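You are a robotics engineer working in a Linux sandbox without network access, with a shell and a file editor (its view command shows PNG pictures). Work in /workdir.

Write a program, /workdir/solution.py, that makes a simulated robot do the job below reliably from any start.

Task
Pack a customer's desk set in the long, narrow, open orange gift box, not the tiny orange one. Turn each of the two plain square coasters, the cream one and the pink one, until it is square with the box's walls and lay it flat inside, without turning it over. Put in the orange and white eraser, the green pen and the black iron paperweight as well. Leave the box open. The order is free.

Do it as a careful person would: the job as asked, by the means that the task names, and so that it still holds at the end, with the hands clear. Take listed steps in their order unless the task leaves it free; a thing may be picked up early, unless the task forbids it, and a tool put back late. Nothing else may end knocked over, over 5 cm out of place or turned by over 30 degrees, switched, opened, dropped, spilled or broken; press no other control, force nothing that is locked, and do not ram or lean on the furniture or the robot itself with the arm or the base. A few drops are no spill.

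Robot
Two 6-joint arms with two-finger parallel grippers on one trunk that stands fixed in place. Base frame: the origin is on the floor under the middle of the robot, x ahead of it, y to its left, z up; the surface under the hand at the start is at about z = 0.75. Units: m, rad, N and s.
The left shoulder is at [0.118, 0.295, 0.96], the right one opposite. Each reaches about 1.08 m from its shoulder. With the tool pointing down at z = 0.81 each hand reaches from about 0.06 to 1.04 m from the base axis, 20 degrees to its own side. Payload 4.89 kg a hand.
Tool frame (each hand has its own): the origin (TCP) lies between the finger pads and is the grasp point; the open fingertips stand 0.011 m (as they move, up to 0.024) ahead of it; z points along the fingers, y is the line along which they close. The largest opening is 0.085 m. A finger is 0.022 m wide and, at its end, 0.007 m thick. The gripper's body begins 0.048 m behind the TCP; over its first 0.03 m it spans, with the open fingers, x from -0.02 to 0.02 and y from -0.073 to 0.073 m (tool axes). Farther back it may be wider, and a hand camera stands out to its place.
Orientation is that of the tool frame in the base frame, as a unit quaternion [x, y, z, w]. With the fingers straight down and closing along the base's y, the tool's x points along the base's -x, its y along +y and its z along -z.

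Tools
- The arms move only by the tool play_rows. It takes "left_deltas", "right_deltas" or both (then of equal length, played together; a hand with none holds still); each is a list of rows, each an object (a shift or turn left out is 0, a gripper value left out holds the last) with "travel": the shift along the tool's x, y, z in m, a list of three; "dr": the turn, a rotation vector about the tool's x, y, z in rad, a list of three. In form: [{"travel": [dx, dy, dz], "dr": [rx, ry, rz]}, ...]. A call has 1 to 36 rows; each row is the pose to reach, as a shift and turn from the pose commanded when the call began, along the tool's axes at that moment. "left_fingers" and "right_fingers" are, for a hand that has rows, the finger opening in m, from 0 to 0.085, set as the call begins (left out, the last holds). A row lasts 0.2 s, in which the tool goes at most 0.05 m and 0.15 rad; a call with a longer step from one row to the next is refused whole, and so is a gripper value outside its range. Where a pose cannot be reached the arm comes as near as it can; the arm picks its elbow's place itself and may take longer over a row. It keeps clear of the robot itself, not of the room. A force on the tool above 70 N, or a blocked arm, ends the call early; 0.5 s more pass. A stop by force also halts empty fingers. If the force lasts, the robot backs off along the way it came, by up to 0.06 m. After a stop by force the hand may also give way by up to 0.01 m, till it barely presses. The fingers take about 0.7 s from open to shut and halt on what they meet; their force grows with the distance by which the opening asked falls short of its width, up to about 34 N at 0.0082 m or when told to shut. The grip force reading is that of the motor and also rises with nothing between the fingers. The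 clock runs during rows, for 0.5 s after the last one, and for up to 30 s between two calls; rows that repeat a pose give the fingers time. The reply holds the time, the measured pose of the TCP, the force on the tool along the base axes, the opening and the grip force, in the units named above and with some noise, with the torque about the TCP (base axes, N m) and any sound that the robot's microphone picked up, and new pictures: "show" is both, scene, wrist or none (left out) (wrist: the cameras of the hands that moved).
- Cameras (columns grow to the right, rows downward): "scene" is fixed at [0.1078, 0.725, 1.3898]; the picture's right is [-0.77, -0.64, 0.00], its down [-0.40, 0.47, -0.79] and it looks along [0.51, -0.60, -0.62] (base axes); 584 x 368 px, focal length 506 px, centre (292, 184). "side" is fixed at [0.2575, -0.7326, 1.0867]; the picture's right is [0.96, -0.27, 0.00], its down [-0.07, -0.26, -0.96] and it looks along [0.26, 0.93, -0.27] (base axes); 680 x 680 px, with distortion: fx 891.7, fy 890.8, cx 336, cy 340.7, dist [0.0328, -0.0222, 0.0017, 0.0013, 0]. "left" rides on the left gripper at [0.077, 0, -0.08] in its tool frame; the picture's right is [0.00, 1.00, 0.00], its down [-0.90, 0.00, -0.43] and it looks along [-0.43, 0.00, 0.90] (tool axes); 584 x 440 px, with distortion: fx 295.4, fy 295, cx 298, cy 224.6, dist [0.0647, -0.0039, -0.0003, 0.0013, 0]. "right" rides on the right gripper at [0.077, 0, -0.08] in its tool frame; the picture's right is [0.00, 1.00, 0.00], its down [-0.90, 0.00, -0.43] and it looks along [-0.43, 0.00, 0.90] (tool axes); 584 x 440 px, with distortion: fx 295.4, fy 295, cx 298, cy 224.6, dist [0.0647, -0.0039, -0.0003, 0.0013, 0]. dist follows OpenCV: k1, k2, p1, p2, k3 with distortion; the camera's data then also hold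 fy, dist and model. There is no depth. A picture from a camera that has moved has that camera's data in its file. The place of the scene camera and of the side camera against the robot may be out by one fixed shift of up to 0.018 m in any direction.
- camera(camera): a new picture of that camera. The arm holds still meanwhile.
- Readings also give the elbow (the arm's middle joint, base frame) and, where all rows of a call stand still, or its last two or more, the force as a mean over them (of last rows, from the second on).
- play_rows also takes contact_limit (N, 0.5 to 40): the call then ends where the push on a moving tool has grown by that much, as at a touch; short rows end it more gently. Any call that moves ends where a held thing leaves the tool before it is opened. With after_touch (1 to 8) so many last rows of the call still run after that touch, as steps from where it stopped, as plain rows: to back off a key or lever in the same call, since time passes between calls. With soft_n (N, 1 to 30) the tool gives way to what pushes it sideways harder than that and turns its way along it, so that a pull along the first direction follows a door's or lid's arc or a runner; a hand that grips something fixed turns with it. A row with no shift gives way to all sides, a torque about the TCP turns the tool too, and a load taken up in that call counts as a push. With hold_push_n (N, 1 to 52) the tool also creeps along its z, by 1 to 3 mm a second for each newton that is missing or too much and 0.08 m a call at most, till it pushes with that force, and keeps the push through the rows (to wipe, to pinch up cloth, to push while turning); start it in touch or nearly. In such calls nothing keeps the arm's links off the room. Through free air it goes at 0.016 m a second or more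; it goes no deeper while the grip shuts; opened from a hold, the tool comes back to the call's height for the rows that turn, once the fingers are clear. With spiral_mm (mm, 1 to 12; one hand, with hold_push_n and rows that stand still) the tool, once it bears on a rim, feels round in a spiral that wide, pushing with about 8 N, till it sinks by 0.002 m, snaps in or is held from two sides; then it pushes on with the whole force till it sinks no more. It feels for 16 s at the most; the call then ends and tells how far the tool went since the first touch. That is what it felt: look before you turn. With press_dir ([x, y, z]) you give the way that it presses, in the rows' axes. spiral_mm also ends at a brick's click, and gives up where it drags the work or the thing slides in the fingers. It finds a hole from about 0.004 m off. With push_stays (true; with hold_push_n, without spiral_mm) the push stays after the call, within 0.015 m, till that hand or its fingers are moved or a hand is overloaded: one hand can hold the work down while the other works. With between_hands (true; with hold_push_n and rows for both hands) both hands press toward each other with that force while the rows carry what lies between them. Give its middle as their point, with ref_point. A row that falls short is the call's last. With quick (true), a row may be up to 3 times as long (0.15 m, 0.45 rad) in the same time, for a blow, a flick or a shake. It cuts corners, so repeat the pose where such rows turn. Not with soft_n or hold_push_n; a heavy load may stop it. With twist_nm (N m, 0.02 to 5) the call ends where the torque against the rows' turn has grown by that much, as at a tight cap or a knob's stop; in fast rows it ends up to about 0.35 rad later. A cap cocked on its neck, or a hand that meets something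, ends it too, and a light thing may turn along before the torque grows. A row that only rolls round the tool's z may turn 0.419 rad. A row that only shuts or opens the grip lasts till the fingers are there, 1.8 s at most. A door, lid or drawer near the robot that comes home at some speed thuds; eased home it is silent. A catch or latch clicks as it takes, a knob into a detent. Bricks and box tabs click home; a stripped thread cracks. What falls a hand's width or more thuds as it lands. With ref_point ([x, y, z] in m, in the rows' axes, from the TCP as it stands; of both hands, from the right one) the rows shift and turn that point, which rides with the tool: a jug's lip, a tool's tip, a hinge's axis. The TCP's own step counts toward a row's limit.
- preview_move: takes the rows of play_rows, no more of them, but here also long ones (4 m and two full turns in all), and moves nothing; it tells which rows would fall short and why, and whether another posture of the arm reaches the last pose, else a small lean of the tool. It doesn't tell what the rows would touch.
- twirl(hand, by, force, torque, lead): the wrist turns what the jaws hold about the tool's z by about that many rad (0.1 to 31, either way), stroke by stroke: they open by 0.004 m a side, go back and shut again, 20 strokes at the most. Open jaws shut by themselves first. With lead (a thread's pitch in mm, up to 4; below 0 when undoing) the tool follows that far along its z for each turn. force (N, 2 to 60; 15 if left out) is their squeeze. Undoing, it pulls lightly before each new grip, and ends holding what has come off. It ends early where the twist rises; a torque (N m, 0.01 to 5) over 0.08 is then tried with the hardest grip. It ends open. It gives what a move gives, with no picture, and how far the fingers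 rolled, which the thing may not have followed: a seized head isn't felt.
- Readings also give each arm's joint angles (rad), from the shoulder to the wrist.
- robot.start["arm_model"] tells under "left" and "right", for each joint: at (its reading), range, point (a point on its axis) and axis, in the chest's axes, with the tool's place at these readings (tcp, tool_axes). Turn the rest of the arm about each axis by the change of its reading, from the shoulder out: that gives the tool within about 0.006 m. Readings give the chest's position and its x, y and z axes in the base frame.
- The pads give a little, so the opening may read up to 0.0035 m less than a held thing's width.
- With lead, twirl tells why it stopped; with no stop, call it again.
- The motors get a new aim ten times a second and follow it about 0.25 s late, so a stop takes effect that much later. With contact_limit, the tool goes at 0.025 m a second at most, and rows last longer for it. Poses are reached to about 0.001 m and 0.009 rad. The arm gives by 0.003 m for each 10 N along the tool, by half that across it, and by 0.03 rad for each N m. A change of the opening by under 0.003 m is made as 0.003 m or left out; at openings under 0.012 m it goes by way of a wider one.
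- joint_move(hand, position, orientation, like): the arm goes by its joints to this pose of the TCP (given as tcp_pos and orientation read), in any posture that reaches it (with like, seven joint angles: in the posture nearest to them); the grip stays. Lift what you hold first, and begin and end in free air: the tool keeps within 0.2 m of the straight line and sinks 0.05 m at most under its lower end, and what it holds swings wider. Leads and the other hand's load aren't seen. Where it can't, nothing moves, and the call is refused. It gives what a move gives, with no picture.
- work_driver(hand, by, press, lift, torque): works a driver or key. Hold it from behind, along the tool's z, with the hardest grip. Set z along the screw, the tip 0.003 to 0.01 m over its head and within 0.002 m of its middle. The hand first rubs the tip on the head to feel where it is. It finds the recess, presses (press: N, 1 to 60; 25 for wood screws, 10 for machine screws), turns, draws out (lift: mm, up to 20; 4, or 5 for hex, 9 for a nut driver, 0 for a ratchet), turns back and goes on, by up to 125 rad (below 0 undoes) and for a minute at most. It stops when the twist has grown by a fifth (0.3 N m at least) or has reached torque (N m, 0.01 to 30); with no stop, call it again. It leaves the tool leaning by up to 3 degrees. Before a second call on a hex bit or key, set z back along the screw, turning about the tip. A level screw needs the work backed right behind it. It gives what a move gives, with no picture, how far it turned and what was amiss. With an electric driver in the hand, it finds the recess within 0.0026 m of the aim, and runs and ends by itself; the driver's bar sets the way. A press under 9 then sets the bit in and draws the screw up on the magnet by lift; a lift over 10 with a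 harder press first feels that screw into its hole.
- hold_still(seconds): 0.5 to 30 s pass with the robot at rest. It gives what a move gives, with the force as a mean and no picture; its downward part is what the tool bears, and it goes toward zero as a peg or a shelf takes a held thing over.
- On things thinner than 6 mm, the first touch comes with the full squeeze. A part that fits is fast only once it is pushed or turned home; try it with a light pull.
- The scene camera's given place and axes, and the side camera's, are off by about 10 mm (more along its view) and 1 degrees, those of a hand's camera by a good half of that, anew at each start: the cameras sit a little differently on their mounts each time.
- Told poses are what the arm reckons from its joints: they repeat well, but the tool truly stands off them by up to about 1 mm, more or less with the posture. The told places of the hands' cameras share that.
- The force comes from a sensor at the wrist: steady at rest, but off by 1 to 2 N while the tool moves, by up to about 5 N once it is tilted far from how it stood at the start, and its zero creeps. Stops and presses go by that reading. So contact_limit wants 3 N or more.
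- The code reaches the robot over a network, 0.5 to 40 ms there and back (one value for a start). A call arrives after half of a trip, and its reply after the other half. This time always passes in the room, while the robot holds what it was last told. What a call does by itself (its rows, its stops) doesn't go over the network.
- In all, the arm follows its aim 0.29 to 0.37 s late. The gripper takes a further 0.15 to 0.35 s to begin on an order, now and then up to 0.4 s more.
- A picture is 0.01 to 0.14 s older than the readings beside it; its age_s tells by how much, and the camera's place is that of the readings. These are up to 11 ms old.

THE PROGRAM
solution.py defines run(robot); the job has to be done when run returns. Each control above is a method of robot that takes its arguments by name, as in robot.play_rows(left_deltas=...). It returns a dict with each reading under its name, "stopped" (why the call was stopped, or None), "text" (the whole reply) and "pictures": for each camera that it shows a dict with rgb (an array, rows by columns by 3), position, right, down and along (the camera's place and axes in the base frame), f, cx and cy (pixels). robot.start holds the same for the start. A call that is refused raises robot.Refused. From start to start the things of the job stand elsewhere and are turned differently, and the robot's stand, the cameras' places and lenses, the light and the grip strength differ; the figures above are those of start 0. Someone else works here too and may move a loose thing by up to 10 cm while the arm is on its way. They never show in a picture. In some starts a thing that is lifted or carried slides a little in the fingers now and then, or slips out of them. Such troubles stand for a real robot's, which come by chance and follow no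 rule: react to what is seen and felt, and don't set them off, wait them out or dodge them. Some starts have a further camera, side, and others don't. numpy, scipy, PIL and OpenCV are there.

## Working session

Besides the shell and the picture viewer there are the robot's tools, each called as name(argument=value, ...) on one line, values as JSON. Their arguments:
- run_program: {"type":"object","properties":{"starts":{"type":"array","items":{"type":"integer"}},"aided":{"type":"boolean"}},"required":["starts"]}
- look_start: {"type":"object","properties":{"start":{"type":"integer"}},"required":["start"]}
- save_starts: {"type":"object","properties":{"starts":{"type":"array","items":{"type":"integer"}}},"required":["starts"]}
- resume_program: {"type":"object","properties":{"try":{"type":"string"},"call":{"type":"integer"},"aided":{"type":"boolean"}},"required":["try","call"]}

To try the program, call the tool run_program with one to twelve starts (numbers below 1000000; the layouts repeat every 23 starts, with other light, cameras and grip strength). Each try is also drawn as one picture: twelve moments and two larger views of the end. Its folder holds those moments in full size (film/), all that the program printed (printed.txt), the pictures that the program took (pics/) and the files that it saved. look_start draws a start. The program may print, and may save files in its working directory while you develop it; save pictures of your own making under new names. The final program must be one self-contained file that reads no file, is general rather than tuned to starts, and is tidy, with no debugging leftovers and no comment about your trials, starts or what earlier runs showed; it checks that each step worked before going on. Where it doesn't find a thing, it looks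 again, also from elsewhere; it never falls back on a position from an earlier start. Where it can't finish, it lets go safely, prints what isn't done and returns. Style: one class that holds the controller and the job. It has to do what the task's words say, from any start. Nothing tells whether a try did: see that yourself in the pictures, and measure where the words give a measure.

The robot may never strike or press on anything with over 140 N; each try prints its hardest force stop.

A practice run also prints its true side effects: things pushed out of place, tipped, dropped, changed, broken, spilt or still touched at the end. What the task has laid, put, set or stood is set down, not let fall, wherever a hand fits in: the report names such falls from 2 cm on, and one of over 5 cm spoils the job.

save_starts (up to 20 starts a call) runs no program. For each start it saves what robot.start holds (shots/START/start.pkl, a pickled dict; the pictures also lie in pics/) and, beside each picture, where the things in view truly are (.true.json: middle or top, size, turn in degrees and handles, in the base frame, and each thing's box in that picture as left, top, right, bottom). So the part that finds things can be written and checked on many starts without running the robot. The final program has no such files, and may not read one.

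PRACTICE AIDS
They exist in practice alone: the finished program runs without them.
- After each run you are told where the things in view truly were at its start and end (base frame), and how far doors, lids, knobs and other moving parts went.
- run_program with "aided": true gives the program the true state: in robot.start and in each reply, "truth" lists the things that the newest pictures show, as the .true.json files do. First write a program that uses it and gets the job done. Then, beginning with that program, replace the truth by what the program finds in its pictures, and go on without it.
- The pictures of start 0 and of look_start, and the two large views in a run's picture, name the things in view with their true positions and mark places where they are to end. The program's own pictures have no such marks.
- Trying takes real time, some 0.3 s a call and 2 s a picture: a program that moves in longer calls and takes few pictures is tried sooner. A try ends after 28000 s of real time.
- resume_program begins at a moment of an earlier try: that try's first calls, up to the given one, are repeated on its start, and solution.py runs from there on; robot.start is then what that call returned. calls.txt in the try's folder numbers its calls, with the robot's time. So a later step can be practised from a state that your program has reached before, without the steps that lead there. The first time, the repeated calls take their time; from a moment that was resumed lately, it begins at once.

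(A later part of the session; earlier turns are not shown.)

run_program(starts=[112,113,114,115,116,117,118,119,120,121,122,123], aided=true)

```text
start 112: the program ran to its end; ended at 401 s after 206 calls; force stops 0; side effects: none; picture: runs/030_start112/film.png
truly, at the start (base frame, m): cream pulp coaster middle [0.481, -0.08, 0.751], turned -74.0 degrees; small persimmon gift box top [0.517, -0.28, 0.753], turned 54.0 degrees; pink pulp coaster middle [0.556, 0.059, 0.751], turned 127.0 degrees; pen middle [0.435, 0.184, 0.755], turned 79.0 degrees; eraser middle [0.463, 0.423, 0.756], turned 143.0 degrees; iron paperweight middle [0.738, 0.2, 0.77], turned 139.0 degrees; scroll letter envelope pack middle [0.877, 0.378, 0.967], turned -90.0 degrees; grass letter envelope pack middle [0.877, 0.367, 1.163], turned -90.0 degrees; grass letter envelope pack middle [0.879, 0.538, 0.967], turned -90.0 degrees; vine greeting card pack middle [0.7, 0.37, 0.753], turned -88.0 degrees; lozenge letter envelope pack middle [0.877, 0.217, 0.967], turned -90.0 degrees; orange trinket box lid middle [0.708, -0.273, 0.857], turned -88.0 degrees; grass greeting card pack middle [0.585, 0.31, 0.753], turned -91.0 degrees; scroll letter envelope pack middle [0.877, 0.205, 1.162], turned -90.0 degrees; small persimmon gift box middle [0.517, -0.28, 0.778], turned 54.0 degrees; blossom greeting card pack middle [0.582, 0.6, 0.753], turned -87.0 degrees
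truly, at the end (base frame, m): cream pulp coaster middle [0.545, -0.241, 0.754], turned -36.0 degrees; small persimmon gift box top [0.517, -0.28, 0.753], turned 54.0 degrees; pink pulp coaster middle [0.546, -0.242, 0.756], turned 144.0 degrees; pen middle [0.515, -0.284, 0.761], turned 86.0 degrees; eraser middle [0.547, -0.241, 0.763], turned 98.0 degrees; iron paperweight middle [0.472, -0.318, 0.773], turned 72.0 degrees; small black vine gift box lid middle [0.508, -0.74, 0.787], turned -92.0 degrees; black trinket box lid middle [0.637, -0.732, 0.861], turned -89.0 degrees; small black vine gift box middle [0.508, -0.74, 0.778], turned -92.0 degrees; wave greeting card pack middle [0.482, 0.56, 0.753], turned -90.0 degrees; fern greeting card pack middle [0.48, 0.8, 0.753], turned -90.0 degrees; small persimmon gift box lid middle [0.6, -0.53, 0.772], turned 0.0 degrees; blossom greeting card pack middle [0.582, 0.6, 0.753], turned -87.0 degrees; large black vine gift box lid middle [0.675, -0.76, 0.795], turned -89.0 degrees; black trinket box middle [0.72, -0.73, 0.845], turned -89.0 degrees; large black vine gift box middle [0.675, -0.76, 0.785], turned -89.0 degrees
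truly, parts that move: twelfth counter door turns from 0 (shut) to 100 (open) degrees: 0 at the start, 0 to 0 on the way, 0 at the end; eleventh counter door turns from 0 (shut) to 100 (open) degrees: 0 at the start, 0 to 0 on the way, 0 at the end
The desk set is packed.

start 113: the program ran to its end; ended at 437 s after 217 calls; force stops 0; side effects: none; picture: runs/030_start113/film.png
truly, at the start (base frame, m): cream pulp coaster middle [0.597, -0.041, 0.751], turned 151.0 degrees; small persimmon gift box top [0.594, -0.21, 0.753], turned 39.0 degrees; pink pulp coaster middle [0.57, 0.083, 0.751], turned 6.0 degrees; pen middle [0.677, 0.172, 0.755], turned -178.0 degrees; eraser middle [0.618, 0.224, 0.756], turned 90.0 degrees; iron paperweight middle [0.845, 0.233, 0.77], turned 44.0 degrees; small persimmon gift box middle [0.594, -0.21, 0.778], turned 39.0 degrees; orange trinket box lid middle [0.808, -0.223, 0.857], turned -88.0 degrees; grass greeting card pack middle [0.685, 0.36, 0.753], turned -91.0 degrees; large persimmon gift box lid middle [0.84, -0.255, 0.794], turned -89.0 degrees; orange trinket box middle [0.882, -0.22, 0.841], turned -88.0 degrees; large persimmon gift box middle [0.84, -0.255, 0.784], turned -89.0 degrees; vine greeting card pack middle [0.8, 0.42, 0.753], turned -88.0 degrees; small persimmon gift box lid middle [0.7, -0.48, 0.772], turned 0.0 degrees; wave greeting card pack middle [0.582, 0.61, 0.753], turned -90.0 degrees; lozenge letter envelope pack middle [0.977, 0.267, 0.967], turned -90.0 degrees
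truly, at the end (base frame, m): cream pulp coaster middle [0.631, -0.18, 0.754], turned -141.0 degrees; small persimmon gift box top [0.594, -0.21, 0.753], turned 39.0 degrees; pink pulp coaster middle [0.632, -0.181, 0.756], turned 39.0 degrees; pen middle [0.588, -0.214, 0.761], turned -109.0 degrees; eraser middle [0.632, -0.181, 0.763], turned -97.0 degrees; iron paperweight middle [0.54, -0.235, 0.773], turned 112.0 degrees; small black vine gift box lid middle [0.608, -0.69, 0.787], turned -92.0 degrees; small black vine gift box middle [0.608, -0.69, 0.778], turned -92.0 degrees; wave greeting card pack middle [0.582, 0.61, 0.753], turned -90.0 degrees; black trinket box lid middle [0.737, -0.682, 0.861], turned -89.0 degrees; fern greeting card pack middle [0.58, 0.85, 0.753], turned -90.0 degrees; blossom greeting card pack middle [0.682, 0.65, 0.753], turned -87.0 degrees
truly, parts that move: twelfth counter door turns from 0 (shut) to 100 (open) degrees: 0 at the start, 0 to 0 on the way, 0 at the end; thirteenth counter door turns from 0 (shut) to 100 (open) degrees: 0 at the start, 0 to 0 on the way, 0 at the end
The desk set is packed.

start 114: the program ran to its end; ended at 387 s after 197 calls; force stops 0; side effects: none; picture: runs/030_start114/film.png
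truly, at the start (base frame, m): cream pulp coaster middle [0.651, -0.049, 0.751], turned 89.0 degrees; small persimmon gift box top [0.608, -0.216, 0.753], turned -76.0 degrees; pink pulp coaster middle [0.57, 0.086, 0.751], turned 109.0 degrees; pen middle [0.6, 0.416, 0.755], turned 84.0 degrees; eraser middle [0.698, 0.12, 0.756], turned 99.0 degrees; iron paperweight middle [0.614, 0.198, 0.77], turned 152.0 degrees; small persimmon gift box middle [0.608, -0.216, 0.778], turned -76.0 degrees; grass greeting card pack middle [0.685, 0.36, 0.753], turned -91.0 degrees; orange trinket box lid middle [0.808, -0.223, 0.857], turned -88.0 degrees; vine greeting card pack middle [0.8, 0.42, 0.753], turned -88.0 degrees; wave greeting card pack middle [0.582, 0.61, 0.753], turned -90.0 degrees; large persimmon gift box lid middle [0.84, -0.255, 0.794], turned -89.0 degrees; orange trinket box middle [0.882, -0.22, 0.841], turned -88.0 degrees; large persimmon gift box middle [0.84, -0.255, 0.784], turned -89.0 degrees; blossom greeting card pack middle [0.682, 0.65, 0.753], turned -87.0 degrees; scroll letter envelope pack middle [0.977, 0.428, 0.967], turned -90.0 degrees
truly, at the end (base frame, m): cream pulp coaster middle [0.597, -0.172, 0.754], turned -166.0 degrees; small persimmon gift box top [0.608, -0.216, 0.753], turned -76.0 degrees; pink pulp coaster middle [0.597, -0.172, 0.756], turned -165.0 degrees; pen middle [0.609, -0.22, 0.762], turned -44.0 degrees; eraser middle [0.598, -0.168, 0.763], turned 149.0 degrees; iron paperweight middle [0.613, -0.276, 0.773], turned 137.0 degrees; small black vine gift box lid middle [0.608, -0.69, 0.787], turned -92.0 degrees; small black vine gift box middle [0.608, -0.69, 0.778], turned -92.0 degrees; wave greeting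 card pack middle [0.582, 0.61, 0.753], turned -90.0 degrees; black trinket box lid middle [0.737, -0.682, 0.861], turned -89.0 degrees
truly, parts that move: twelfth counter door turns from 0 (shut) to 100 (open) degrees: 0 at the start, 0 to 0 on the way, 0 at the end; eleventh counter door turns from 0 (shut) to 100 (open) degrees: 0 at the start, 0 to 0 on the way, 0 at the end
The desk set is packed.

start 115: the program ran to its end; ended at 382 s after 188 calls; force stops 0; side effects: none; picture: runs/030_start115/film.png
truly, at the start (base frame, m): cream pulp coaster middle [0.544, 0.066, 0.751], turned -172.0 degrees; small persimmon gift box top [0.541, -0.211, 0.753], turned -131.0 degrees; pink pulp coaster middle [0.511, 0.196, 0.751], turned 8.0 degrees; pen middle [0.818, 0.347, 0.755], turned -8.0 degrees; eraser middle [0.538, 0.456, 0.756], turned -115.0 degrees; iron paperweight middle [0.696, 0.246, 0.77], turned -44.0 degrees; orange trinket box lid middle [0.758, -0.173, 0.857], turned -88.0 degrees; small persimmon gift box middle [0.541, -0.211, 0.778], turned -131.0 degrees; large persimmon gift box lid middle [0.79, -0.205, 0.794], turned -88.0 degrees; orange trinket box middle [0.832, -0.17, 0.841], turned -88.0 degrees; grass greeting card pack middle [0.635, 0.41, 0.753], turned -91.0 degrees; lozenge greeting card pack middle [0.79, 0.1, 0.753], turned -89.0 degrees; large persimmon gift box middle [0.79, -0.205, 0.784], turned -88.0 degrees; grass letter envelope pack middle [0.927, 0.467, 1.163], turned -90.0 degrees; blossom letter envelope pack middle [0.927, 0.009, 0.967], turned -90.0 degrees; vine greeting card pack middle [0.75, 0.47, 0.753], turned -88.0 degrees
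truly, at the end (base frame, m): cream pulp coaster middle [0.573, -0.176, 0.754], turned -131.0 degrees; small persimmon gift box top [0.541, -0.211, 0.753], turned -131.0 degrees; pink pulp coaster middle [0.572, -0.175, 0.756], turned 49.0 degrees; pen middle [0.538, -0.212, 0.761], turned 82.0 degrees; eraser middle [0.573, -0.175, 0.763], turned 93.0 degrees; iron paperweight middle [0.492, -0.247, 0.773], turned -116.0 degrees; small black vine gift box lid middle [0.558, -0.64, 0.787], turned -92.0 degrees; small black vine gift box middle [0.558, -0.64, 0.778], turned -92.0 degrees; black trinket box lid middle [0.687, -0.631, 0.861], turned -89.0 degrees; wave greeting card pack middle [0.532, 0.66, 0.753], turned -90.0 degrees; large black vine gift box lid middle [0.725, -0.66, 0.795], turned -89.0 degrees
truly, parts that move: twelfth counter door turns from 0 (shut) to 100 (open) degrees: 0 at the start, 0 to 0 on the way, 0 at the end; thirteenth counter door turns from 0 (shut) to 100 (open) degrees: 0 at the start, 0 to 0 on the way, 0 at the end; eleventh counter door turns from 0 (shut) to 100 (open) degrees: 0 at the start, 0 to 0 on the way, 0 at the end
The desk set is packed.

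start 116: the program ran to its end; ended at 394 s after 198 calls; force stops 0; side effects: none; picture: runs/030_start116/film.png
truly, at the start (base frame, m): cream pulp coaster middle [0.563, -0.073, 0.751], turned 15.0 degrees; small persimmon gift box top [0.457, -0.267, 0.753], turned 87.0 degrees; pink pulp coaster middle [0.501, 0.104, 0.751], turned -96.0 degrees; pen middle [0.55, 0.211, 0.755], turned 17.0 degrees; eraser middle [0.582, 0.492, 0.756], turned 64.0 degrees; iron paperweight middle [0.742, 0.267, 0.77], turned 17.0 degrees; orange trinket box lid middle [0.708, -0.223, 0.857], turned -88.0 degrees; orange trinket box middle [0.782, -0.22, 0.841], turned -88.0 degrees; large persimmon gift box lid middle [0.74, -0.255, 0.794], turned -89.0 degrees; large persimmon gift box middle [0.74, -0.255, 0.784], turned -89.0 degrees; blossom letter envelope pack middle [0.877, -0.041, 0.967], turned -90.0 degrees; lozenge postcard pack middle [0.879, -0.282, 1.054], turned -90.0 degrees; fern letter envelope pack middle [0.876, -0.055, 1.162], turned -90.0 degrees; small persimmon gift box middle [0.457, -0.267, 0.778], turned 87.0 degrees; grass greeting card pack middle [0.585, 0.36, 0.753], turned -91.0 degrees; lozenge greeting card pack middle [0.74, 0.05, 0.753], turned -89.0 degrees
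truly, at the end (base frame, m): cream pulp coaster middle [0.46, -0.22, 0.756], turned 87.0 degrees; small persimmon gift box top [0.457, -0.267, 0.753], turned 87.0 degrees; pink pulp coaster middle [0.46, -0.22, 0.754], turned -3.0 degrees; pen middle [0.455, -0.271, 0.761], turned -60.0 degrees; eraser middle [0.461, -0.218, 0.763], turned -49.0 degrees; iron paperweight middle [0.441, -0.325, 0.773], turned -18.0 degrees; small black vine gift box lid middle [0.508, -0.69, 0.787], turned -92.0 degrees; black trinket box lid middle [0.637, -0.682, 0.861], turned -89.0 degrees; small black vine gift box middle [0.508, -0.69, 0.778], turned -92.0 degrees; wave greeting card pack middle [0.482, 0.61, 0.753], turned -90.0 degrees; blossom greeting card pack middle [0.582, 0.65, 0.753], turned -87.0 degrees; large black vine gift box lid middle [0.675, -0.71, 0.795], turned -89.0 degrees; small persimmon gift box lid middle [0.6, -0.48, 0.772], turned 0.0 degrees; black trinket box middle [0.72, -0.68, 0.845], turned -89.0 degrees; large black vine gift box middle [0.675, -0.71, 0.785], turned -89.0 degrees
truly, parts that move: twelfth counter door turns from 0 (shut) to 100 (open) degrees: 0 at the start, 0 to 0 on the way, 0 at the end; thirteenth counter door turns from 0 (shut) to 100 (open) degrees: 0 at the start, 0 to 0 on the way, 0 at the end
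The desk set is packed.

start 117: the program ran to its end; ended at 1175 s after 594 calls; force stops 0; side effects: paperweight tipped; paperweight was dropped, not set down; iron paperweight was let fall 10 cm into its place; picture: runs/030_start117/film.png
truly, at the start (base frame, m): cream pulp coaster middle [0.628, 0.042, 0.751], turned 178.0 degrees; small persimmon gift box top [0.563, -0.23, 0.753], turned -57.0 degrees; pink pulp coaster middle [0.528, 0.063, 0.751], turned -86.0 degrees; pen middle [0.531, 0.167, 0.755], turned 174.0 degrees; eraser middle [0.622, 0.248, 0.756], turned -173.0 degrees; iron paperweight middle [0.74, 0.188, 0.77], turned -26.0 degrees; small persimmon gift box middle [0.563, -0.23, 0.778], turned -57.0 degrees; orange trinket box lid middle [0.758, -0.223, 0.857], turned -88.0 degrees; grass greeting card pack middle [0.635, 0.36, 0.753], turned -91.0 degrees; large persimmon gift box lid middle [0.79, -0.255, 0.794], turned -89.0 degrees; orange trinket box middle [0.832, -0.22, 0.841], turned -88.0 degrees; scroll letter envelope pack middle [0.927, 0.255, 1.162], turned -90.0 degrees; lozenge letter envelope pack middle [0.927, 0.267, 0.967], turned -90.0 degrees; large persimmon gift box middle [0.79, -0.255, 0.784], turned -89.0 degrees; scroll letter envelope pack middle [0.927, 0.428, 0.967], turned -90.0 degrees; vine greeting card pack middle [0.75, 0.42, 0.753], turned -88.0 degrees
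truly, at the end (base frame, m): cream pulp coaster middle [0.533, -0.19, 0.756], turned -56.0 degrees; small persimmon gift box top [0.56, -0.232, 0.753], turned -56.0 degrees; pink pulp coaster middle [0.535, -0.193, 0.754], turned 34.0 degrees; pen middle [0.561, -0.234, 0.761], turned 156.0 degrees; eraser middle [0.538, -0.189, 0.763], turned 167.0 degrees; iron paperweight middle [0.645, -0.126, 0.766], turned -6.0 degrees; small black vine gift box lid middle [0.558, -0.69, 0.787], turned -92.0 degrees; black trinket box lid middle [0.687, -0.682, 0.861], turned -89.0 degrees; small black vine gift box middle [0.558, -0.69, 0.778], turned -92.0 degrees; wave greeting card pack middle [0.532, 0.61, 0.753], turned -90.0 degrees; blossom greeting card pack middle [0.632, 0.65, 0.753], turned -87.0 degrees; fern greeting card pack middle [0.53, 0.85, 0.753], turned -90.0 degrees; small persimmon gift box lid middle [0.65, -0.48, 0.772], turned 0.0 degrees; large black vine gift box lid middle [0.725, -0.71, 0.795], turned -89.0 degrees
truly, parts that move: twelfth counter door turns from 0 (shut) to 100 (open) degrees: 0 at the start, 0 to 0 on the way, 0 at the end
paperweight: the paperweight is gone from the fingers
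paperweight: the paperweight is gone from the fingers
paperweight: the paperweight does not stay where it is seen
paperweight: the paperweight does not stay where it is seen
paperweight: the paperweight does not stay where it is seen
paperweight: the paperweight does not stay where it is seen
paperweight: the paperweight does not stay where it is seen
paperweight: the paperweight does not stay where it is seen
Not packed: paperweight

start 118: the program ran to its end; ended at 447 s after 222 calls; force stops 0; side effects: none; picture: runs/030_start118/film.png
truly, at the start (base frame, m): cream pulp coaster middle [0.564, -0.101, 0.751], turned -23.0 degrees; small persimmon gift box top [0.537, -0.334, 0.753], turned -88.0 degrees; pink pulp coaster middle [0.454, 0.066, 0.751], turned -66.0 degrees; pen middle [0.431, 0.304, 0.755], turned 84.0 degrees; eraser middle [0.576, 0.45, 0.756], turned 57.0 degrees; iron paperweight middle [0.782, 0.24, 0.77], turned 18.0 degrees; orange trinket box lid middle [0.708, -0.273, 0.857], turned -88.0 degrees; blossom letter envelope pack middle [0.877, -0.091, 0.967], turned -90.0 degrees; grass greeting card pack middle [0.585, 0.31, 0.753], turned -91.0 degrees; lozenge greeting card pack middle [0.74, 0.0, 0.753], turned -89.0 degrees; fern letter envelope pack middle [0.876, -0.105, 1.162], turned -90.0 degrees; fern letter envelope pack middle [0.879, 0.061, 0.967], turned -90.0 degrees; orange trinket box middle [0.782, -0.27, 0.841], turned -88.0 degrees; lozenge letter envelope pack middle [0.879, 0.048, 1.163], turned -90.0 degrees; vine greeting card pack middle [0.7, 0.37, 0.753], turned -88.0 degrees; large persimmon gift box lid middle [0.74, -0.305, 0.794], turned -89.0 degrees
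truly, at the end (base frame, m): cream pulp coaster middle [0.537, -0.282, 0.756], turned 92.0 degrees; small persimmon gift box top [0.537, -0.334, 0.753], turned -88.0 degrees; pink pulp coaster middle [0.536, -0.287, 0.754], turned 2.0 degrees; pen middle [0.536, -0.339, 0.761], turned -56.0 degrees; eraser middle [0.538, -0.287, 0.763], turned -44.0 degrees; iron paperweight middle [0.527, -0.395, 0.773], turned -75.0 degrees; small black vine gift box lid middle [0.508, -0.74, 0.787], turned -92.0 degrees; black trinket box lid middle [0.637, -0.732, 0.861], turned -89.0 degrees; small black vine gift box middle [0.508, -0.74, 0.778], turned -92.0 degrees; wave greeting card pack middle [0.482, 0.56, 0.753], turned -90.0 degrees; blossom greeting card pack middle [0.582, 0.6, 0.753], turned -87.0 degrees; small persimmon gift box lid middle [0.6, -0.53, 0.772], turned 0.0 degrees; large black vine gift box lid middle [0.675, -0.76, 0.795], turned -89.0 degrees; black trinket box middle [0.72, -0.73, 0.845], turned -89.0 degrees; large black vine gift box middle [0.675, -0.76, 0.785], turned -89.0 degrees
truly, parts that move: twelfth counter door turns from 0 (shut) to 100 (open) degrees: 0 at the start, 0 to 0 on the way, 0 at the end; eleventh counter door turns from 0 (shut) to 100 (open) degrees: 0 at the start, 0 to 0 on the way, 0 at the end
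coaster: the coaster is gone from the fingers
The desk set is packed.

start 119: the program ran to its end; ended at 529 s after 263 calls; force stops 0; side effects: none; picture: runs/030_start119/film.png
truly, at the start (base frame, m): cream pulp coaster middle [0.616, -0.071, 0.751], turned -35.0 degrees; small persimmon gift box top [0.541, -0.294, 0.753], turned -108.0 degrees; pink pulp coaster middle [0.613, 0.069, 0.751], turned 88.0 degrees; pen middle [0.684, 0.191, 0.755], turned -172.0 degrees; eraser middle [0.534, 0.195, 0.756], turned 9.0 degrees; iron paperweight middle [0.87, 0.23, 0.77], turned 123.0 degrees; scroll letter envelope pack middle [0.927, 0.378, 0.967], turned -90.0 degrees; small persimmon gift box middle [0.541, -0.294, 0.778], turned -108.0 degrees; grass letter envelope pack middle [0.927, 0.367, 1.163], turned -90.0 degrees; orange trinket box lid middle [0.758, -0.273, 0.857], turned -88.0 degrees; grass greeting card pack middle [0.635, 0.31, 0.753], turned -91.0 degrees; vine greeting card pack middle [0.75, 0.37, 0.753], turned -88.0 degrees; lozenge letter envelope pack middle [0.927, 0.217, 0.967], turned -90.0 degrees; grass letter envelope pack middle [0.929, 0.538, 0.967], turned -90.0 degrees; scroll letter envelope pack middle [0.927, 0.205, 1.162], turned -90.0 degrees; large persimmon gift box lid middle [0.79, -0.305, 0.794], turned -89.0 degrees
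truly, at the end (base frame, m): cream pulp coaster middle [0.556, -0.249, 0.756], turned 71.0 degrees; small persimmon gift box top [0.541, -0.294, 0.753], turned -108.0 degrees; pink pulp coaster middle [0.555, -0.249, 0.754], turned 162.0 degrees; pen middle [0.54, -0.297, 0.761], turned 104.0 degrees; eraser middle [0.557, -0.249, 0.763], turned -64.0 degrees; iron paperweight middle [0.51, -0.345, 0.773], turned 16.0 degrees; small black vine gift box lid middle [0.558, -0.74, 0.787], turned -92.0 degrees; black trinket box lid middle [0.687, -0.732, 0.861], turned -89.0 degrees; small black vine gift box middle [0.558, -0.74, 0.778], turned -92.0 degrees; wave greeting card pack middle [0.532, 0.56, 0.753], turned -90.0 degrees; fern greeting card pack middle [0.53, 0.8, 0.753], turned -90.0 degrees; blossom greeting card pack middle [0.632, 0.6, 0.753], turned -87.0 degrees; small persimmon gift box lid middle [0.65, -0.53, 0.772], turned 0.0 degrees
truly, parts that move: twelfth counter door turns from 0 (shut) to 100 (open) degrees: 0 at the start, 0 to 0 on the way, 0 at the end; eleventh counter door turns from 0 (shut) to 100 (open) degrees: 0 at the start, 0 to 0 on the way, 0 at the end; thirteenth counter door turns from 0 (shut) to 100 (open) degrees: 0 at the start, 0 to 0 on the way, 0 at the end
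paperweight: the paperweight is gone from the fingers
paperweight: the paperweight is gone from the fingers
paperweight: the paperweight is gone from the fingers
paperweight: the paperweight is gone from the fingers
The desk set is packed.

start 120: the program ran to its end; ended at 618 s after 303 calls; force stops 0; side effects: none; picture: runs/030_start120/film.png
truly, at the start (base frame, m): cream pulp coaster middle [0.598, -0.065, 0.751], turned 139.0 degrees; small persimmon gift box top [0.539, -0.252, 0.753], turned -177.0 degrees; pink pulp coaster middle [0.593, 0.067, 0.751], turned -78.0 degrees; pen middle [0.53, 0.22, 0.755], turned 1.0 degrees; eraser middle [0.584, 0.154, 0.756], turned 118.0 degrees; iron paperweight middle [0.794, 0.259, 0.77], turned 57.0 degrees; small persimmon gift box middle [0.539, -0.252, 0.778], turned -177.0 degrees; orange trinket box lid middle [0.758, -0.223, 0.857], turned -88.0 degrees; scroll letter envelope pack middle [0.927, 0.428, 0.967], turned -90.0 degrees; grass letter envelope pack middle [0.927, 0.417, 1.163], turned -90.0 degrees; grass greeting card pack middle [0.635, 0.36, 0.753], turned -91.0 degrees; vine greeting card pack middle [0.75, 0.42, 0.753], turned -88.0 degrees; grass letter envelope pack middle [0.929, 0.588, 0.967], turned -90.0 degrees; vine letter envelope pack middle [0.929, 0.578, 1.163], turned -90.0 degrees; lozenge letter envelope pack middle [0.927, 0.267, 0.967], turned -90.0 degrees; scroll letter envelope pack middle [0.927, 0.255, 1.162], turned -90.0 degrees
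truly, at the end (base frame, m): cream pulp coaster middle [0.586, -0.25, 0.754], turned -176.0 degrees; small persimmon gift box top [0.539, -0.252, 0.753], turned -176.0 degrees; pink pulp coaster middle [0.586, -0.25, 0.756], turned -86.0 degrees; pen middle [0.535, -0.254, 0.761], turned 36.0 degrees; eraser middle [0.587, -0.252, 0.763], turned -132.0 degrees; iron paperweight middle [0.48, -0.243, 0.773], turned 89.0 degrees; small black vine gift box lid middle [0.558, -0.69, 0.787], turned -92.0 degrees; black trinket box lid middle [0.687, -0.682, 0.861], turned -89.0 degrees; small black vine gift box middle [0.558, -0.69, 0.778], turned -92.0 degrees; wave greeting card pack middle [0.532, 0.61, 0.753], turned -90.0 degrees; blossom greeting card pack middle [0.632, 0.65, 0.753], turned -87.0 degrees; fern greeting card pack middle [0.53, 0.85, 0.753], turned -90.0 degrees; small persimmon gift box lid middle [0.65, -0.48, 0.772], turned 0.0 degrees; large black vine gift box lid middle [0.725, -0.71, 0.795], turned -89.0 degrees
truly, parts that move: twelfth counter door turns from 0 (shut) to 100 (open) degrees: 0 at the start, 0 to 0 on the way, 0 at the end; thirteenth counter door turns from 0 (shut) to 100 (open) degrees: 0 at the start, 0 to 0 on the way, 0 at the end; eleventh counter door turns from 0 (shut) to 100 (open) degrees: 0 at the start, 0 to 0 on the way, 0 at the end
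eraser: the fingers missed the eraser
The desk set is packed.

start 121: the program ran to its end; ended at 415 s after 211 calls; force stops 0; side effects: none; picture: runs/030_start121/film.png
truly, at the start (base frame, m): cream pulp coaster middle [0.61, -0.052, 0.751], turned -51.0 degrees; small persimmon gift box top [0.51, -0.282, 0.753], turned -84.0 degrees; pink pulp coaster middle [0.625, 0.167, 0.751], turned 88.0 degrees; pen middle [0.631, 0.261, 0.755], turned -176.0 degrees; eraser middle [0.531, 0.214, 0.756], turned 14.0 degrees; iron paperweight middle [0.831, 0.26, 0.77], turned 149.0 degrees; grass greeting card pack middle [0.635, 0.36, 0.753], turned -91.0 degrees; vine greeting card pack middle [0.75, 0.42, 0.753], turned -88.0 degrees; scroll letter envelope pack middle [0.927, 0.428, 0.967], turned -90.0 degrees; wave greeting card pack middle [0.532, 0.61, 0.753], turned -90.0 degrees; orange trinket box lid middle [0.758, -0.223, 0.857], turned -88.0 degrees; blossom greeting card pack middle [0.632, 0.65, 0.753], turned -87.0 degrees; lozenge letter envelope pack middle [0.927, 0.267, 0.967], turned -90.0 degrees; grass letter envelope pack middle [0.927, 0.417, 1.163], turned -90.0 degrees; grass letter envelope pack middle [0.929, 0.588, 0.967], turned -90.0 degrees; small persimmon gift box middle [0.51, -0.282, 0.778], turned -84.0 degrees
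truly, at the end (base frame, m): cream pulp coaster middle [0.505, -0.235, 0.754], turned 5.0 degrees; small persimmon gift box top [0.51, -0.281, 0.753], turned -84.0 degrees; pink pulp coaster middle [0.506, -0.235, 0.756], turned -175.0 degrees; pen middle [0.512, -0.284, 0.761], turned 127.0 degrees; eraser middle [0.509, -0.234, 0.763], turned -40.0 degrees; iron paperweight middle [0.505, -0.343, 0.773], turned 123.0 degrees; small black vine gift box lid middle [0.558, -0.69, 0.787], turned -92.0 degrees; small black vine gift box middle [0.558, -0.69, 0.778], turned -92.0 degrees; black trinket box lid middle [0.687, -0.682, 0.861], turned -89.0 degrees; wave greeting card pack middle [0.532, 0.61, 0.753], turned -90.0 degrees; blossom greeting card pack middle [0.632, 0.65, 0.753], turned -87.0 degrees; fern greeting card pack middle [0.53, 0.85, 0.753], turned -90.0 degrees; small persimmon gift box lid middle [0.65, -0.48, 0.772], turned 0.0 degrees; large black vine gift box lid middle [0.725, -0.71, 0.795], turned -89.0 degrees
truly, parts that move: twelfth counter door turns from 0 (shut) to 100 (open) degrees: 0 at the start, 0 to 0 on the way, 0 at the end; thirteenth counter door turns from 0 (shut) to 100 (open) degrees: 0 at the start, 0 to 0 on the way, 0 at the end; eleventh counter door turns from 0 (shut) to 100 (open) degrees: 0 at the start, 0 to 0 on the way, 0 at the end
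The desk set is packed.

start 122: the program ran to its end; ended at 1549 s after 685 calls; force stops 0; side effects: none; picture: runs/030_start122/film.png
truly, at the start (base frame, m): cream pulp coaster middle [0.55, -0.03, 0.751], turned 169.0 degrees; small persimmon gift box top [0.561, -0.293, 0.753], turned -120.0 degrees; pink pulp coaster middle [0.55, 0.081, 0.751], turned 94.0 degrees; pen middle [0.676, 0.201, 0.755], turned -37.0 degrees; eraser middle [0.569, 0.234, 0.756], turned 126.0 degrees; iron paperweight middle [0.838, 0.257, 0.77], turned 166.0 degrees; orange trinket box lid middle [0.758, -0.223, 0.857], turned -88.0 degrees; orange trinket box middle [0.832, -0.22, 0.841], turned -88.0 degrees; large persimmon gift box lid middle [0.79, -0.255, 0.794], turned -89.0 degrees; small persimmon gift box middle [0.561, -0.293, 0.778], turned -120.0 degrees; blossom letter envelope pack middle [0.927, -0.041, 0.967], turned -90.0 degrees; fern letter envelope pack middle [0.926, -0.055, 1.162], turned -90.0 degrees; grass greeting card pack middle [0.635, 0.36, 0.753], turned -91.0 degrees; lozenge postcard pack middle [0.929, -0.282, 1.054], turned -90.0 degrees; large persimmon gift box middle [0.79, -0.255, 0.784], turned -89.0 degrees; scroll letter envelope pack middle [0.927, 0.255, 1.162], turned -90.0 degrees
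truly, at the end (base frame, m): cream pulp coaster middle [0.588, -0.249, 0.756], turned -120.0 degrees; small persimmon gift box top [0.561, -0.292, 0.753], turned -120.0 degrees; pink pulp coaster middle [0.585, -0.253, 0.754], turned 150.0 degrees; pen middle [0.558, -0.294, 0.761], turned -88.0 degrees; eraser middle [0.587, -0.25, 0.763], turned 104.0 degrees; iron paperweight middle [0.521, -0.336, 0.773], turned 107.0 degrees; small black vine gift box lid middle [0.558, -0.69, 0.787], turned -92.0 degrees; black trinket box lid middle [0.687, -0.682, 0.861], turned -89.0 degrees; small black vine gift box middle [0.558, -0.69, 0.778], turned -92.0 degrees; wave greeting card pack middle [0.532, 0.61, 0.753], turned -90.0 degrees; blossom greeting card pack middle [0.632, 0.65, 0.753], turned -87.0 degrees; fern greeting card pack middle [0.53, 0.85, 0.753], turned -90.0 degrees; small persimmon gift box lid middle [0.65, -0.48, 0.772], turned 0.0 degrees; large black vine gift box lid middle [0.725, -0.71, 0.795], turned -89.0 degrees
truly, parts that move: twelfth counter door turns from 0 (shut) to 100 (open) degrees: 0 at the start, 0 to 0 on the way, 0 at the end
pen: the pen is not seen in the box
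pen: no pen is to be seen
pen: no pen is to be seen
pen: no pen is to be seen
pen: no pen is to be seen
pen: no pen is to be seen
pen: no pen is to be seen
pen: no pen is to be seen
Not packed: pen

start 123: the program ran to its end; ended at 409 s after 201 calls; force stops 0; side effects: none; picture: runs/030_start123/film.png
truly, at the start (base frame, m): cream pulp coaster middle [0.492, -0.09, 0.751], turned -102.0 degrees; small persimmon gift box top [0.478, -0.294, 0.753], turned -71.0 degrees; pink pulp coaster middle [0.524, 0.107, 0.751], turned -26.0 degrees; pen middle [0.603, 0.182, 0.755], turned 86.0 degrees; eraser middle [0.679, 0.261, 0.756], turned -75.0 degrees; iron paperweight middle [0.814, 0.263, 0.77], turned -136.0 degrees; lozenge letter envelope pack middle [0.877, 0.267, 0.967], turned -90.0 degrees; orange trinket box lid middle [0.708, -0.223, 0.857], turned -88.0 degrees; scroll letter envelope pack middle [0.877, 0.255, 1.162], turned -90.0 degrees; scroll letter envelope pack middle [0.877, 0.428, 0.967], turned -90.0 degrees; lozenge postcard pack middle [0.879, -0.282, 1.054], turned -90.0 degrees; fern letter envelope pack middle [0.876, -0.055, 1.162], turned -90.0 degrees; orange trinket box middle [0.782, -0.22, 0.841], turned -88.0 degrees; grass greeting card pack middle [0.585, 0.36, 0.753], turned -91.0 degrees; fern letter envelope pack middle [0.879, 0.111, 0.967], turned -90.0 degrees; large persimmon gift box lid middle [0.74, -0.255, 0.794], turned -89.0 degrees
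truly, at the end (base frame, m): cream pulp coaster middle [0.462, -0.25, 0.754], turned 19.0 degrees; small persimmon gift box top [0.478, -0.293, 0.753], turned -71.0 degrees; pink pulp coaster middle [0.462, -0.248, 0.756], turned 109.0 degrees; pen middle [0.478, -0.297, 0.762], turned -39.0 degrees; eraser middle [0.465, -0.247, 0.763], turned -27.0 degrees; iron paperweight middle [0.485, -0.354, 0.773], turned 122.0 degrees; small black vine gift box lid middle [0.508, -0.69, 0.787], turned -92.0 degrees; black trinket box lid middle [0.637, -0.682, 0.861], turned -89.0 degrees; small black vine gift box middle [0.508, -0.69, 0.778], turned -92.0 degrees; large black vine gift box lid middle [0.675, -0.71, 0.795], turned -89.0 degrees; small persimmon gift box lid middle [0.6, -0.48, 0.772], turned 0.0 degrees; black trinket box middle [0.72, -0.68, 0.845], turned -89.0 degrees; large black vine gift box middle [0.675, -0.71, 0.785], turned -89.0 degrees
truly, parts that move: twelfth counter door turns from 0 (shut) to 100 (open) degrees: 0 at the start, 0 to 0 on the way, 0 at the end; thirteenth counter door turns from 0 (shut) to 100 (open) degrees: 0 at the start, 0 to 0 on the way, 0 at the end
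pen: the fingers missed the pen
The desk set is packed.
```

```bash
cd /workdir; for r in 117 119; do echo == $r; sed -n '/> pack_solid paperweight/,$p' runs/030_start$r/log.txt | grep -E "^  #|^!! pack|find paper" | grep -v "move<picture" | cut -c1-185 | head -$([ $r = 117 ] && echo 42 || echo 62); done
```

```text
== 117
  #134 move<travel r 14 t244  [ 0.3992 -0.6501  1.0995] [-0.  0.  0.] F [-0.2, -0.2, -0.2] w 0.0848 g 0.0  
  #135 move<travel l 18 t248 {'left_fingers': 0.085} [0.7183 0.1876 0.8963] [-0. 10. -0.] F [-0.4, 0.6, -0.5] w 0.0851 g 0.0  
  #137 camera left
   find paperweight [0.7395 0.1882 0.0172] q0.91 err(-0.5 0.2 -0.0)
  #138 move<pick l 7 t252 {'left_fingers': 0.038} [0.7296 0.1876 0.8367] [ 1. 10.  0.] F [-0.2, 0.7, -0.9] w 0.0376 g 0.2  
  #139 move<lower l 4 t254 {'contact_limit': 5} [0.7357 0.1884 0.807 ] [ 1. 10.  0.] F [-0.1, 0.8, -0.1] w 0.0376 g 0.2  
  #140 lower<pick l 5 t255 {'contact_limit': 3} [0.736  0.1884 0.7981] [ 1. 10.  0.] F [-0.4, 0.6, -0.3] w 0.0376 g 0.0  
  #141 move<fingers l 1 t257 {'left_fingers': 0.0} [0.7359 0.1884 0.798 ] [ 1. 10.  0.] F [-0.1, 0.5, -0.7] w 0.0192 g 31.1  
  #142 move<pick l 5 t258  [0.7287 0.1873 0.8401] [ 1. 10.  0.] F [-0.2, 0.4, -1.2] w 0.0 g 25.0 stopped in row 5 (left hand): the held thing left the tool; the commanded pose is now th
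!! pack_solid RuntimeError('the paperweight is gone from the fingers')
  #143 move<travel l 5 t260 {'left_fingers': 0.085} [0.7092 0.187  1.0094] [0. 5. 0.] F [0.3, 0.5, -0.6] w 0.0851 g 0.1  
  #145 camera left paperweight[0.739, 0.188, 0.77] y-26 t0
   find paperweight [0.7389 0.1884 0.0273] q0.84 err(-0.1 0.4 0.0)
  #146 move<travel l 4 t263 {'left_fingers': 0.085} [0.718  0.188  0.8956] [ 1. 10.  0.] F [0.0, 0.7, -0.3] w 0.0851 g 0.1  
  #148 camera left
   find paperweight [0.7385 0.1884 0.0106] q0.89 err(-0.5 0.4 0.0)
  #149 move<pick l 6 t267 {'left_fingers': 0.038} [0.7283 0.1885 0.8373] [ 1. 10. -0.] F [-0.1, 0.6, -0.2] w 0.0381 g 0.0  
  #150 move<lower l 4 t269 {'contact_limit': 5} [0.736  0.188  0.8066] [ 1. 10.  0.] F [-0.1, 0.7, -0.6] w 0.0381 g 0.0  
  #151 lower<pick l 5 t270 {'contact_limit': 3} [0.735  0.1886 0.7977] [ 1. 10. -0.] F [0.0, 0.6, -0.6] w 0.0381 g 0.0  
  #152 move<fingers l 1 t272 {'left_fingers': 0.0} [0.7349 0.1886 0.7977] [ 1. 10. -0.] F [0.1, 0.8, -0.6] w 0.0192 g 31.1  
  #153 move<pick l 5 t273  [0.7261 0.1882 0.8476] [ 1. 10.  0.] F [0.1, 0.9, -4.1] w 0.0192 g 31.1  
  #154 move<travel l 20 t278  [ 0.6078 -0.2062  0.8999] [-72.  10.   0.] F [0.3, 1.1, -0.8] w 0.0 g 24.5 stopped in row 20 (left hand): the held thing left the tool; the commanded pose 
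!! pack_solid RuntimeError('the paperweight is gone from the fingers')
  #155 move<travel l 20 t283  [0.4507 0.4351 1.1008] [-18.   3.   0.] F [-0.2, -0.1, -0.6] w 0.0 g 24.4  
  #156 move<travel l 5 t284  [0.4009 0.6505 1.1001] [-0. -0. -0.] F [-0.3, -0.2, -0.2] w 0.0 g 24.3  
  #157 move<travel r 15 t288 {'right_fingers': 0.085} [ 0.6538 -0.2105  1.0055] [ -0. -10.  -0.] F [-0.9, -1.2, 0.3] w 0.0848 g 0.0  
  #159 camera right box[0.56, -0.232, 0.778] y-56 t0 cream[0.533, -0.19, 0.756] y-56 t0 pink[0.535, -0.193, 0.754] y34 t0 paperweight[0.645, -0.126, 0.766] y-6 t127
   find paperweight [ 0.6459 -0.1145 -0.0024] q0.36 err(0.9 11.5 -0.0)
  #160 move<travel r 6 t292 {'right_fingers': 0.085} [ 0.6074 -0.0007  1.0064] [  0. -10.   0.] F [-1.1, -1.5, -0.1] w 0.0848 g 0.1  
  #162 camera right
   find paperweight [ 0.6494 -0.1231  0.0052] q0.77 err(4.4 2.9 -0.0) [ 0.6781 -0.2712 -0.0011] q0.09 err(33.1 -145.2 0.0)
  #163 move<travel r 19 t299  [ 0.3983 -0.6485  1.1009] [ 0.  0. -0.] F [0.3, 0.1, 0.0] w 0.0848 g 0.1  
  #164 move<travel l 20 t304 {'left_fingers': 0.085} [ 0.6305 -0.1228  1.0203] [ 1. 10. -0.] F [-0.5, 0.0, -0.7] w 0.0851 g 0.0  
  #165 move<travel l 3 t305  [ 0.6289 -0.1231  0.896 ] [ 0. 10. -0.] F [-0.6, 0.2, -0.5] w 0.0851 g 0.0  
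  #167 camera left
   find paperweight [ 0.655  -0.1172 -0.0015] q0.24 err(10.0 8.8 -0.0)
  #168 move<travel l 20 t311  [0.4362 0.521  1.0981] [-0.  2. -0.] F [-0.3, -0.1, -0.7] w 0.0851 g 0.0  
  #169 move<travel l 3 t312  [0.3997 0.6501 1.101 ] [ 0. -0.  0.] F [0.2, -0.5, -0.4] w 0.0851 g 0.1  
  #170 move<travel r 17 t316 {'right_fingers': 0.085} [ 0.6957 -0.124   1.0077] [  0. -10.   0.] F [-0.8, -1.3, 0.4] w 0.0848 g 0.0  
  #172 camera right
   find paperweight [ 0.6433 -0.1195 -0.0149] q0.34 err(-1.7 6.5 -0.0) [ 0.6611 -0.2591  0.0233] q0.09 err(16.1 -133.1 0.0) [ 0.6697 -0.3497 -0.0062] q0.08 err(24.7 -223.7 0.0)
  #173 move<travel r 5 t319 {'right_fingers': 0.085} [0.6078 0.0011 1.0055] [ -0. -10.  -0.] F [-1.0, -1.6, 0.5] w 0.0848 g 0.0  
== 119
  #143 move<travel r 10 t263 {'right_fingers': 0.085} [0.6305 0.0064 1.0851] [  0. -10.   0.] F [0.2, -0.5, 0.5] w 0.0853 g 0.0  
  #145 camera right
  #146 move<travel r 17 t268  [ 0.3995 -0.6496  1.1002] [0. 0. 0.] F [0.2, 0.5, 0.1] w 0.0853 g 0.0  
  #147 move<travel l 19 t273 {'left_fingers': 0.085} [0.8068 0.2296 0.8836] [ 1. 30.  0.] F [0.3, -1.2, 1.5] w 0.0853 g 0.0  
  #149 camera left
   find paperweight [0.8683 0.2303 0.0252] q0.77 err(-1.7 0.3 -0.0)
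  #150 move<pick l 6 t276 {'left_fingers': 0.038} [0.8387 0.2295 0.8329] [ 1. 30.  0.] F [0.7, -1.1, 1.6] w 0.0381 g 0.0  
  #151 move<lower l 4 t278 {'contact_limit': 5} [0.8584 0.2301 0.8074] [ 1. 30. -0.] F [0.1, -1.0, 1.3] w 0.0381 g 0.0  
  #152 lower<pick l 5 t279 {'contact_limit': 3} [0.8586 0.23   0.7986] [ 2. 30. -0.] F [1.0, -0.7, 1.0] w 0.0381 g 0.0  
  #153 move<fingers l 1 t281 {'left_fingers': 0.0} [0.8586 0.2301 0.7986] [ 2. 30. -0.] F [1.3, -0.8, 1.1] w 0.019 g 25.8  
  #154 move<pick l 5 t282  [0.8341 0.2296 0.8413] [ 1. 30. -0.] F [0.7, -1.0, -1.7] w 0.019 g 26.1  
  #155 move<travel l 16 t286  [0.5792 0.0212 0.8414] [ 0. 30.  0.] F [0.7, -0.7, 0.8] w 0.0 g 20.8 stopped in row 15 (left hand): the held thing left the tool; the commanded pose is now
!! pack_solid RuntimeError('the paperweight is gone from the fingers')
  #156 move<travel l 21 t291  [0.3993 0.6493 1.1012] [-0.  0. -0.] F [0.0, -0.6, 0.1] w 0.0 g 20.6  
  #157 move<travel r 19 t295 {'right_fingers': 0.085} [0.6331 0.0213 1.0052] [  0. -10.   0.] F [-0.1, -0.4, 0.8] w 0.0853 g 0.0  
  #159 camera right paperweight[0.631, 0.054, 0.77] y118 t0
   find paperweight [ 0.6309  0.0546 -0.0091] q0.84 err(-0.1 0.6 0.0)
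  #160 move<travel r 19 t302  [ 0.3971 -0.6481  1.1027] [-0. -0. -0.] F [0.3, 0.5, 0.1] w 0.0853 g 0.0  
  #161 move<travel l 20 t307 {'left_fingers': 0.085} [0.6115 0.0569 0.8924] [-0. 10.  0.] F [0.2, -0.2, 0.5] w 0.0853 g 0.0  
  #163 camera left
   find paperweight [0.6303 0.0548 0.0077] q0.93 err(-0.7 0.8 -0.0)
  #164 move<pick l 6 t311 {'left_fingers': 0.038} [0.6195 0.0541 0.8372] [ 0. 10.  0.] F [-0.2, -0.8, 0.7] w 0.0381 g 0.0  
  #165 move<lower l 4 t312 {'contact_limit': 5} [0.6275 0.0549 0.8068] [ 1. 10. -0.] F [0.2, -0.3, 0.9] w 0.0381 g 0.0  
  #166 lower<pick l 5 t314 {'contact_limit': 3} [0.627  0.0546 0.7981] [ 1. 10. -0.] F [0.4, -0.5, 0.6] w 0.0381 g 0.0  
  #167 move<fingers l 1 t316 {'left_fingers': 0.0} [0.627  0.0546 0.798 ] [ 1. 10. -0.] F [0.0, 0.0, 1.0] w 0.019 g 26.1  
  #168 move<pick l 5 t317  [0.6191 0.055  0.8449] [ 0. 10.  0.] F [0.4, -0.5, 0.1] w 0.0 g 20.7 stopped in row 5 (left hand): the held thing left the tool; the commanded pose is now the
!! pack_solid RuntimeError('the paperweight is gone from the fingers')
  #169 move<travel l 21 t322  [0.3991 0.6493 1.1001] [-0.  0.  0.] F [0.3, -0.6, 0.2] w 0.0 g 21.6  
  #170 move<travel r 20 t327 {'right_fingers': 0.085} [0.6677 0.0544 1.0064] [ -0. -10.  -0.] F [0.1, -0.5, 0.7] w 0.0853 g 0.0  
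  #172 camera right paperweight[0.627, 0.054, 0.77] y118 t0
   find paperweight [0.627  0.0548 0.0371] q0.79 err(-0.0 0.8 -0.0)
  #173 move<travel r 20 t334  [ 0.4009 -0.6497  1.0981] [-0.  0.  1.] F [0.0, 0.6, 0.0] w 0.0853 g 0.0  
  #174 move<travel l 20 t338 {'left_fingers': 0.085} [0.608  0.0543 0.8988] [ 2. 10. -0.] F [0.3, -0.4, 0.6] w 0.0853 g 0.1  
  #176 camera left
   find paperweight [0.6261 0.0549 0.0107] q0.93 err(-0.9 0.9 0.0)
  #177 move<pick l 7 t342 {'left_fingers': 0.038} [0.6157 0.0551 0.8368] [ 1. 10. -0.] F [-0.3, -0.7, 0.3] w 0.0381 g 0.0  
  #178 move<lower l 4 t344 {'contact_limit': 5} [0.6225 0.0547 0.8069] [ 1. 10.  0.] F [0.1, -0.4, 0.5] w 0.0381 g 0.1  
  #179 lower<pick l 5 t346 {'contact_limit': 3} [0.6229 0.0549 0.7978] [ 0. 10.  0.] F [0.3, -0.1, 0.5] w 0.0381 g 0.1  
  #180 move<fingers l 1 t347 {'left_fingers': 0.0} [0.6229 0.0551 0.7977] [ 0. 10. -0.] F [1.0, 0.1, 0.7] w 0.0187 g 25.9  
  #181 move<pick l 5 t349  [0.6143 0.0542 0.8476] [ 1. 10.  0.] F [0.5, -0.9, -2.8] w 0.0187 g 25.7  
  #182 move<travel l 18 t350  [ 0.5968 -0.0103  0.871 ] [-8. 10.  0.] F [0.6, -0.4, -0.2] w 0.0 g 21.3 stopped in row 4 (left hand): the held thing left the tool; the commanded pose is 
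!! pack_solid RuntimeError('the paperweight is gone from the fingers')
  #183 move<travel l 22 t355  [0.3996 0.6494 1.1   ] [ 0.  0. -0.] F [0.0, -0.4, -0.1] w 0.0 g 20.7  
  #184 move<travel r 19 t360 {'right_fingers': 0.085} [ 0.6446 -0.0106  1.007 ] [ -0. -10.  -0.] F [0.5, 0.0, 0.3] w 0.0853 g 0.1  
  #186 camera right paperweight[0.613, 0.038, 0.77] y116 t0
   find paperweight [0.6133 0.0378 0.0289] q0.78 err(0.3 -0.2 -0.0)
  #187 move<travel r 19 t366  [ 0.4011 -0.6504  1.0974] [0. 0. 1.] F [0.1, 0.6, -0.3] w 0.0853 g 0.2  
  #188 move<travel l 20 t371 {'left_fingers': 0.085} [0.5934 0.0378 0.895 ] [ 2. 10.  0.] F [0.2, -0.5, 0.0] w 0.0853 g 0.0  
  #190 camera left
   find paperweight [ 0.6127  0.0385 -0.0059] q0.92 err(-0.3 0.5 0.0)
  #191 move<pick l 6 t375 {'left_fingers': 0.038} [0.6025 0.039  0.837 ] [-1. 10.  0.] F [0.5, -0.2, 0.4] w 0.0377 g 0.1  
  #192 move<lower l 4 t377 {'contact_limit': 5} [0.6093 0.0385 0.8069] [-0. 10. -0.] F [0.0, -0.4, 0.2] w 0.0377 g 0.0  
  #193 lower<pick l 5 t379 {'contact_limit': 3} [0.6096 0.0386 0.7984] [-0. 10. -0.] F [0.4, -0.4, 0.7] w 0.0377 g 0.1  
  #194 move<fingers l 1 t380 {'left_fingers': 0.0} [0.6096 0.0386 0.7985] [-0. 10. -0.] F [0.9, -0.6, 0.6] w 0.019 g 26.1  
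  #195 move<pick l 5 t382  [0.6008 0.0381 0.847 ] [-0. 10. -0.] F [0.3, -0.4, -2.8] w 0.019 g 25.3  
  #196 move<travel l 17 t385  [ 0.5434 -0.1944  0.8693] [-30.  10.   0.] F [0.1, -0.1, 0.3] w 0.0 g 21.4 stopped in row 11 (left hand): the held thing left the tool; the commanded pose 
!! pack_solid RuntimeError('the paperweight is gone from the fingers')
  #197 move<travel l 10 t388 {'left_fingers': 0.085} [0.533  0.1959 0.8781] [10.  0. -0.] F [-0.1, -0.1, -0.6] w 0.0853 g 0.0  
  #199 camera left paperweight[0.559, -0.143, 0.77] y96 t0
  #200 move<pick l 7 t392 {'left_fingers': 0.039999999999999994} [0.5329 0.1953 0.8165] [10. -0.  0.] F [-0.4, 0.1, -0.1] w 0.0401 g 0.0  
  #201 move<lower l 4 t394 {'contact_limit': 5} [0.5342 0.1956 0.7868] [10.  0. -0.] F [0.0, -0.2, 0.4] w 0.0401 g 0.0  
  #202 lower<pick l 5 t395 {'contact_limit': 3} [0.5342 0.1953 0.7768] [10.  0.  0.] F [0.1, -0.3, 0.1] w 0.0401 g 0.0  
```

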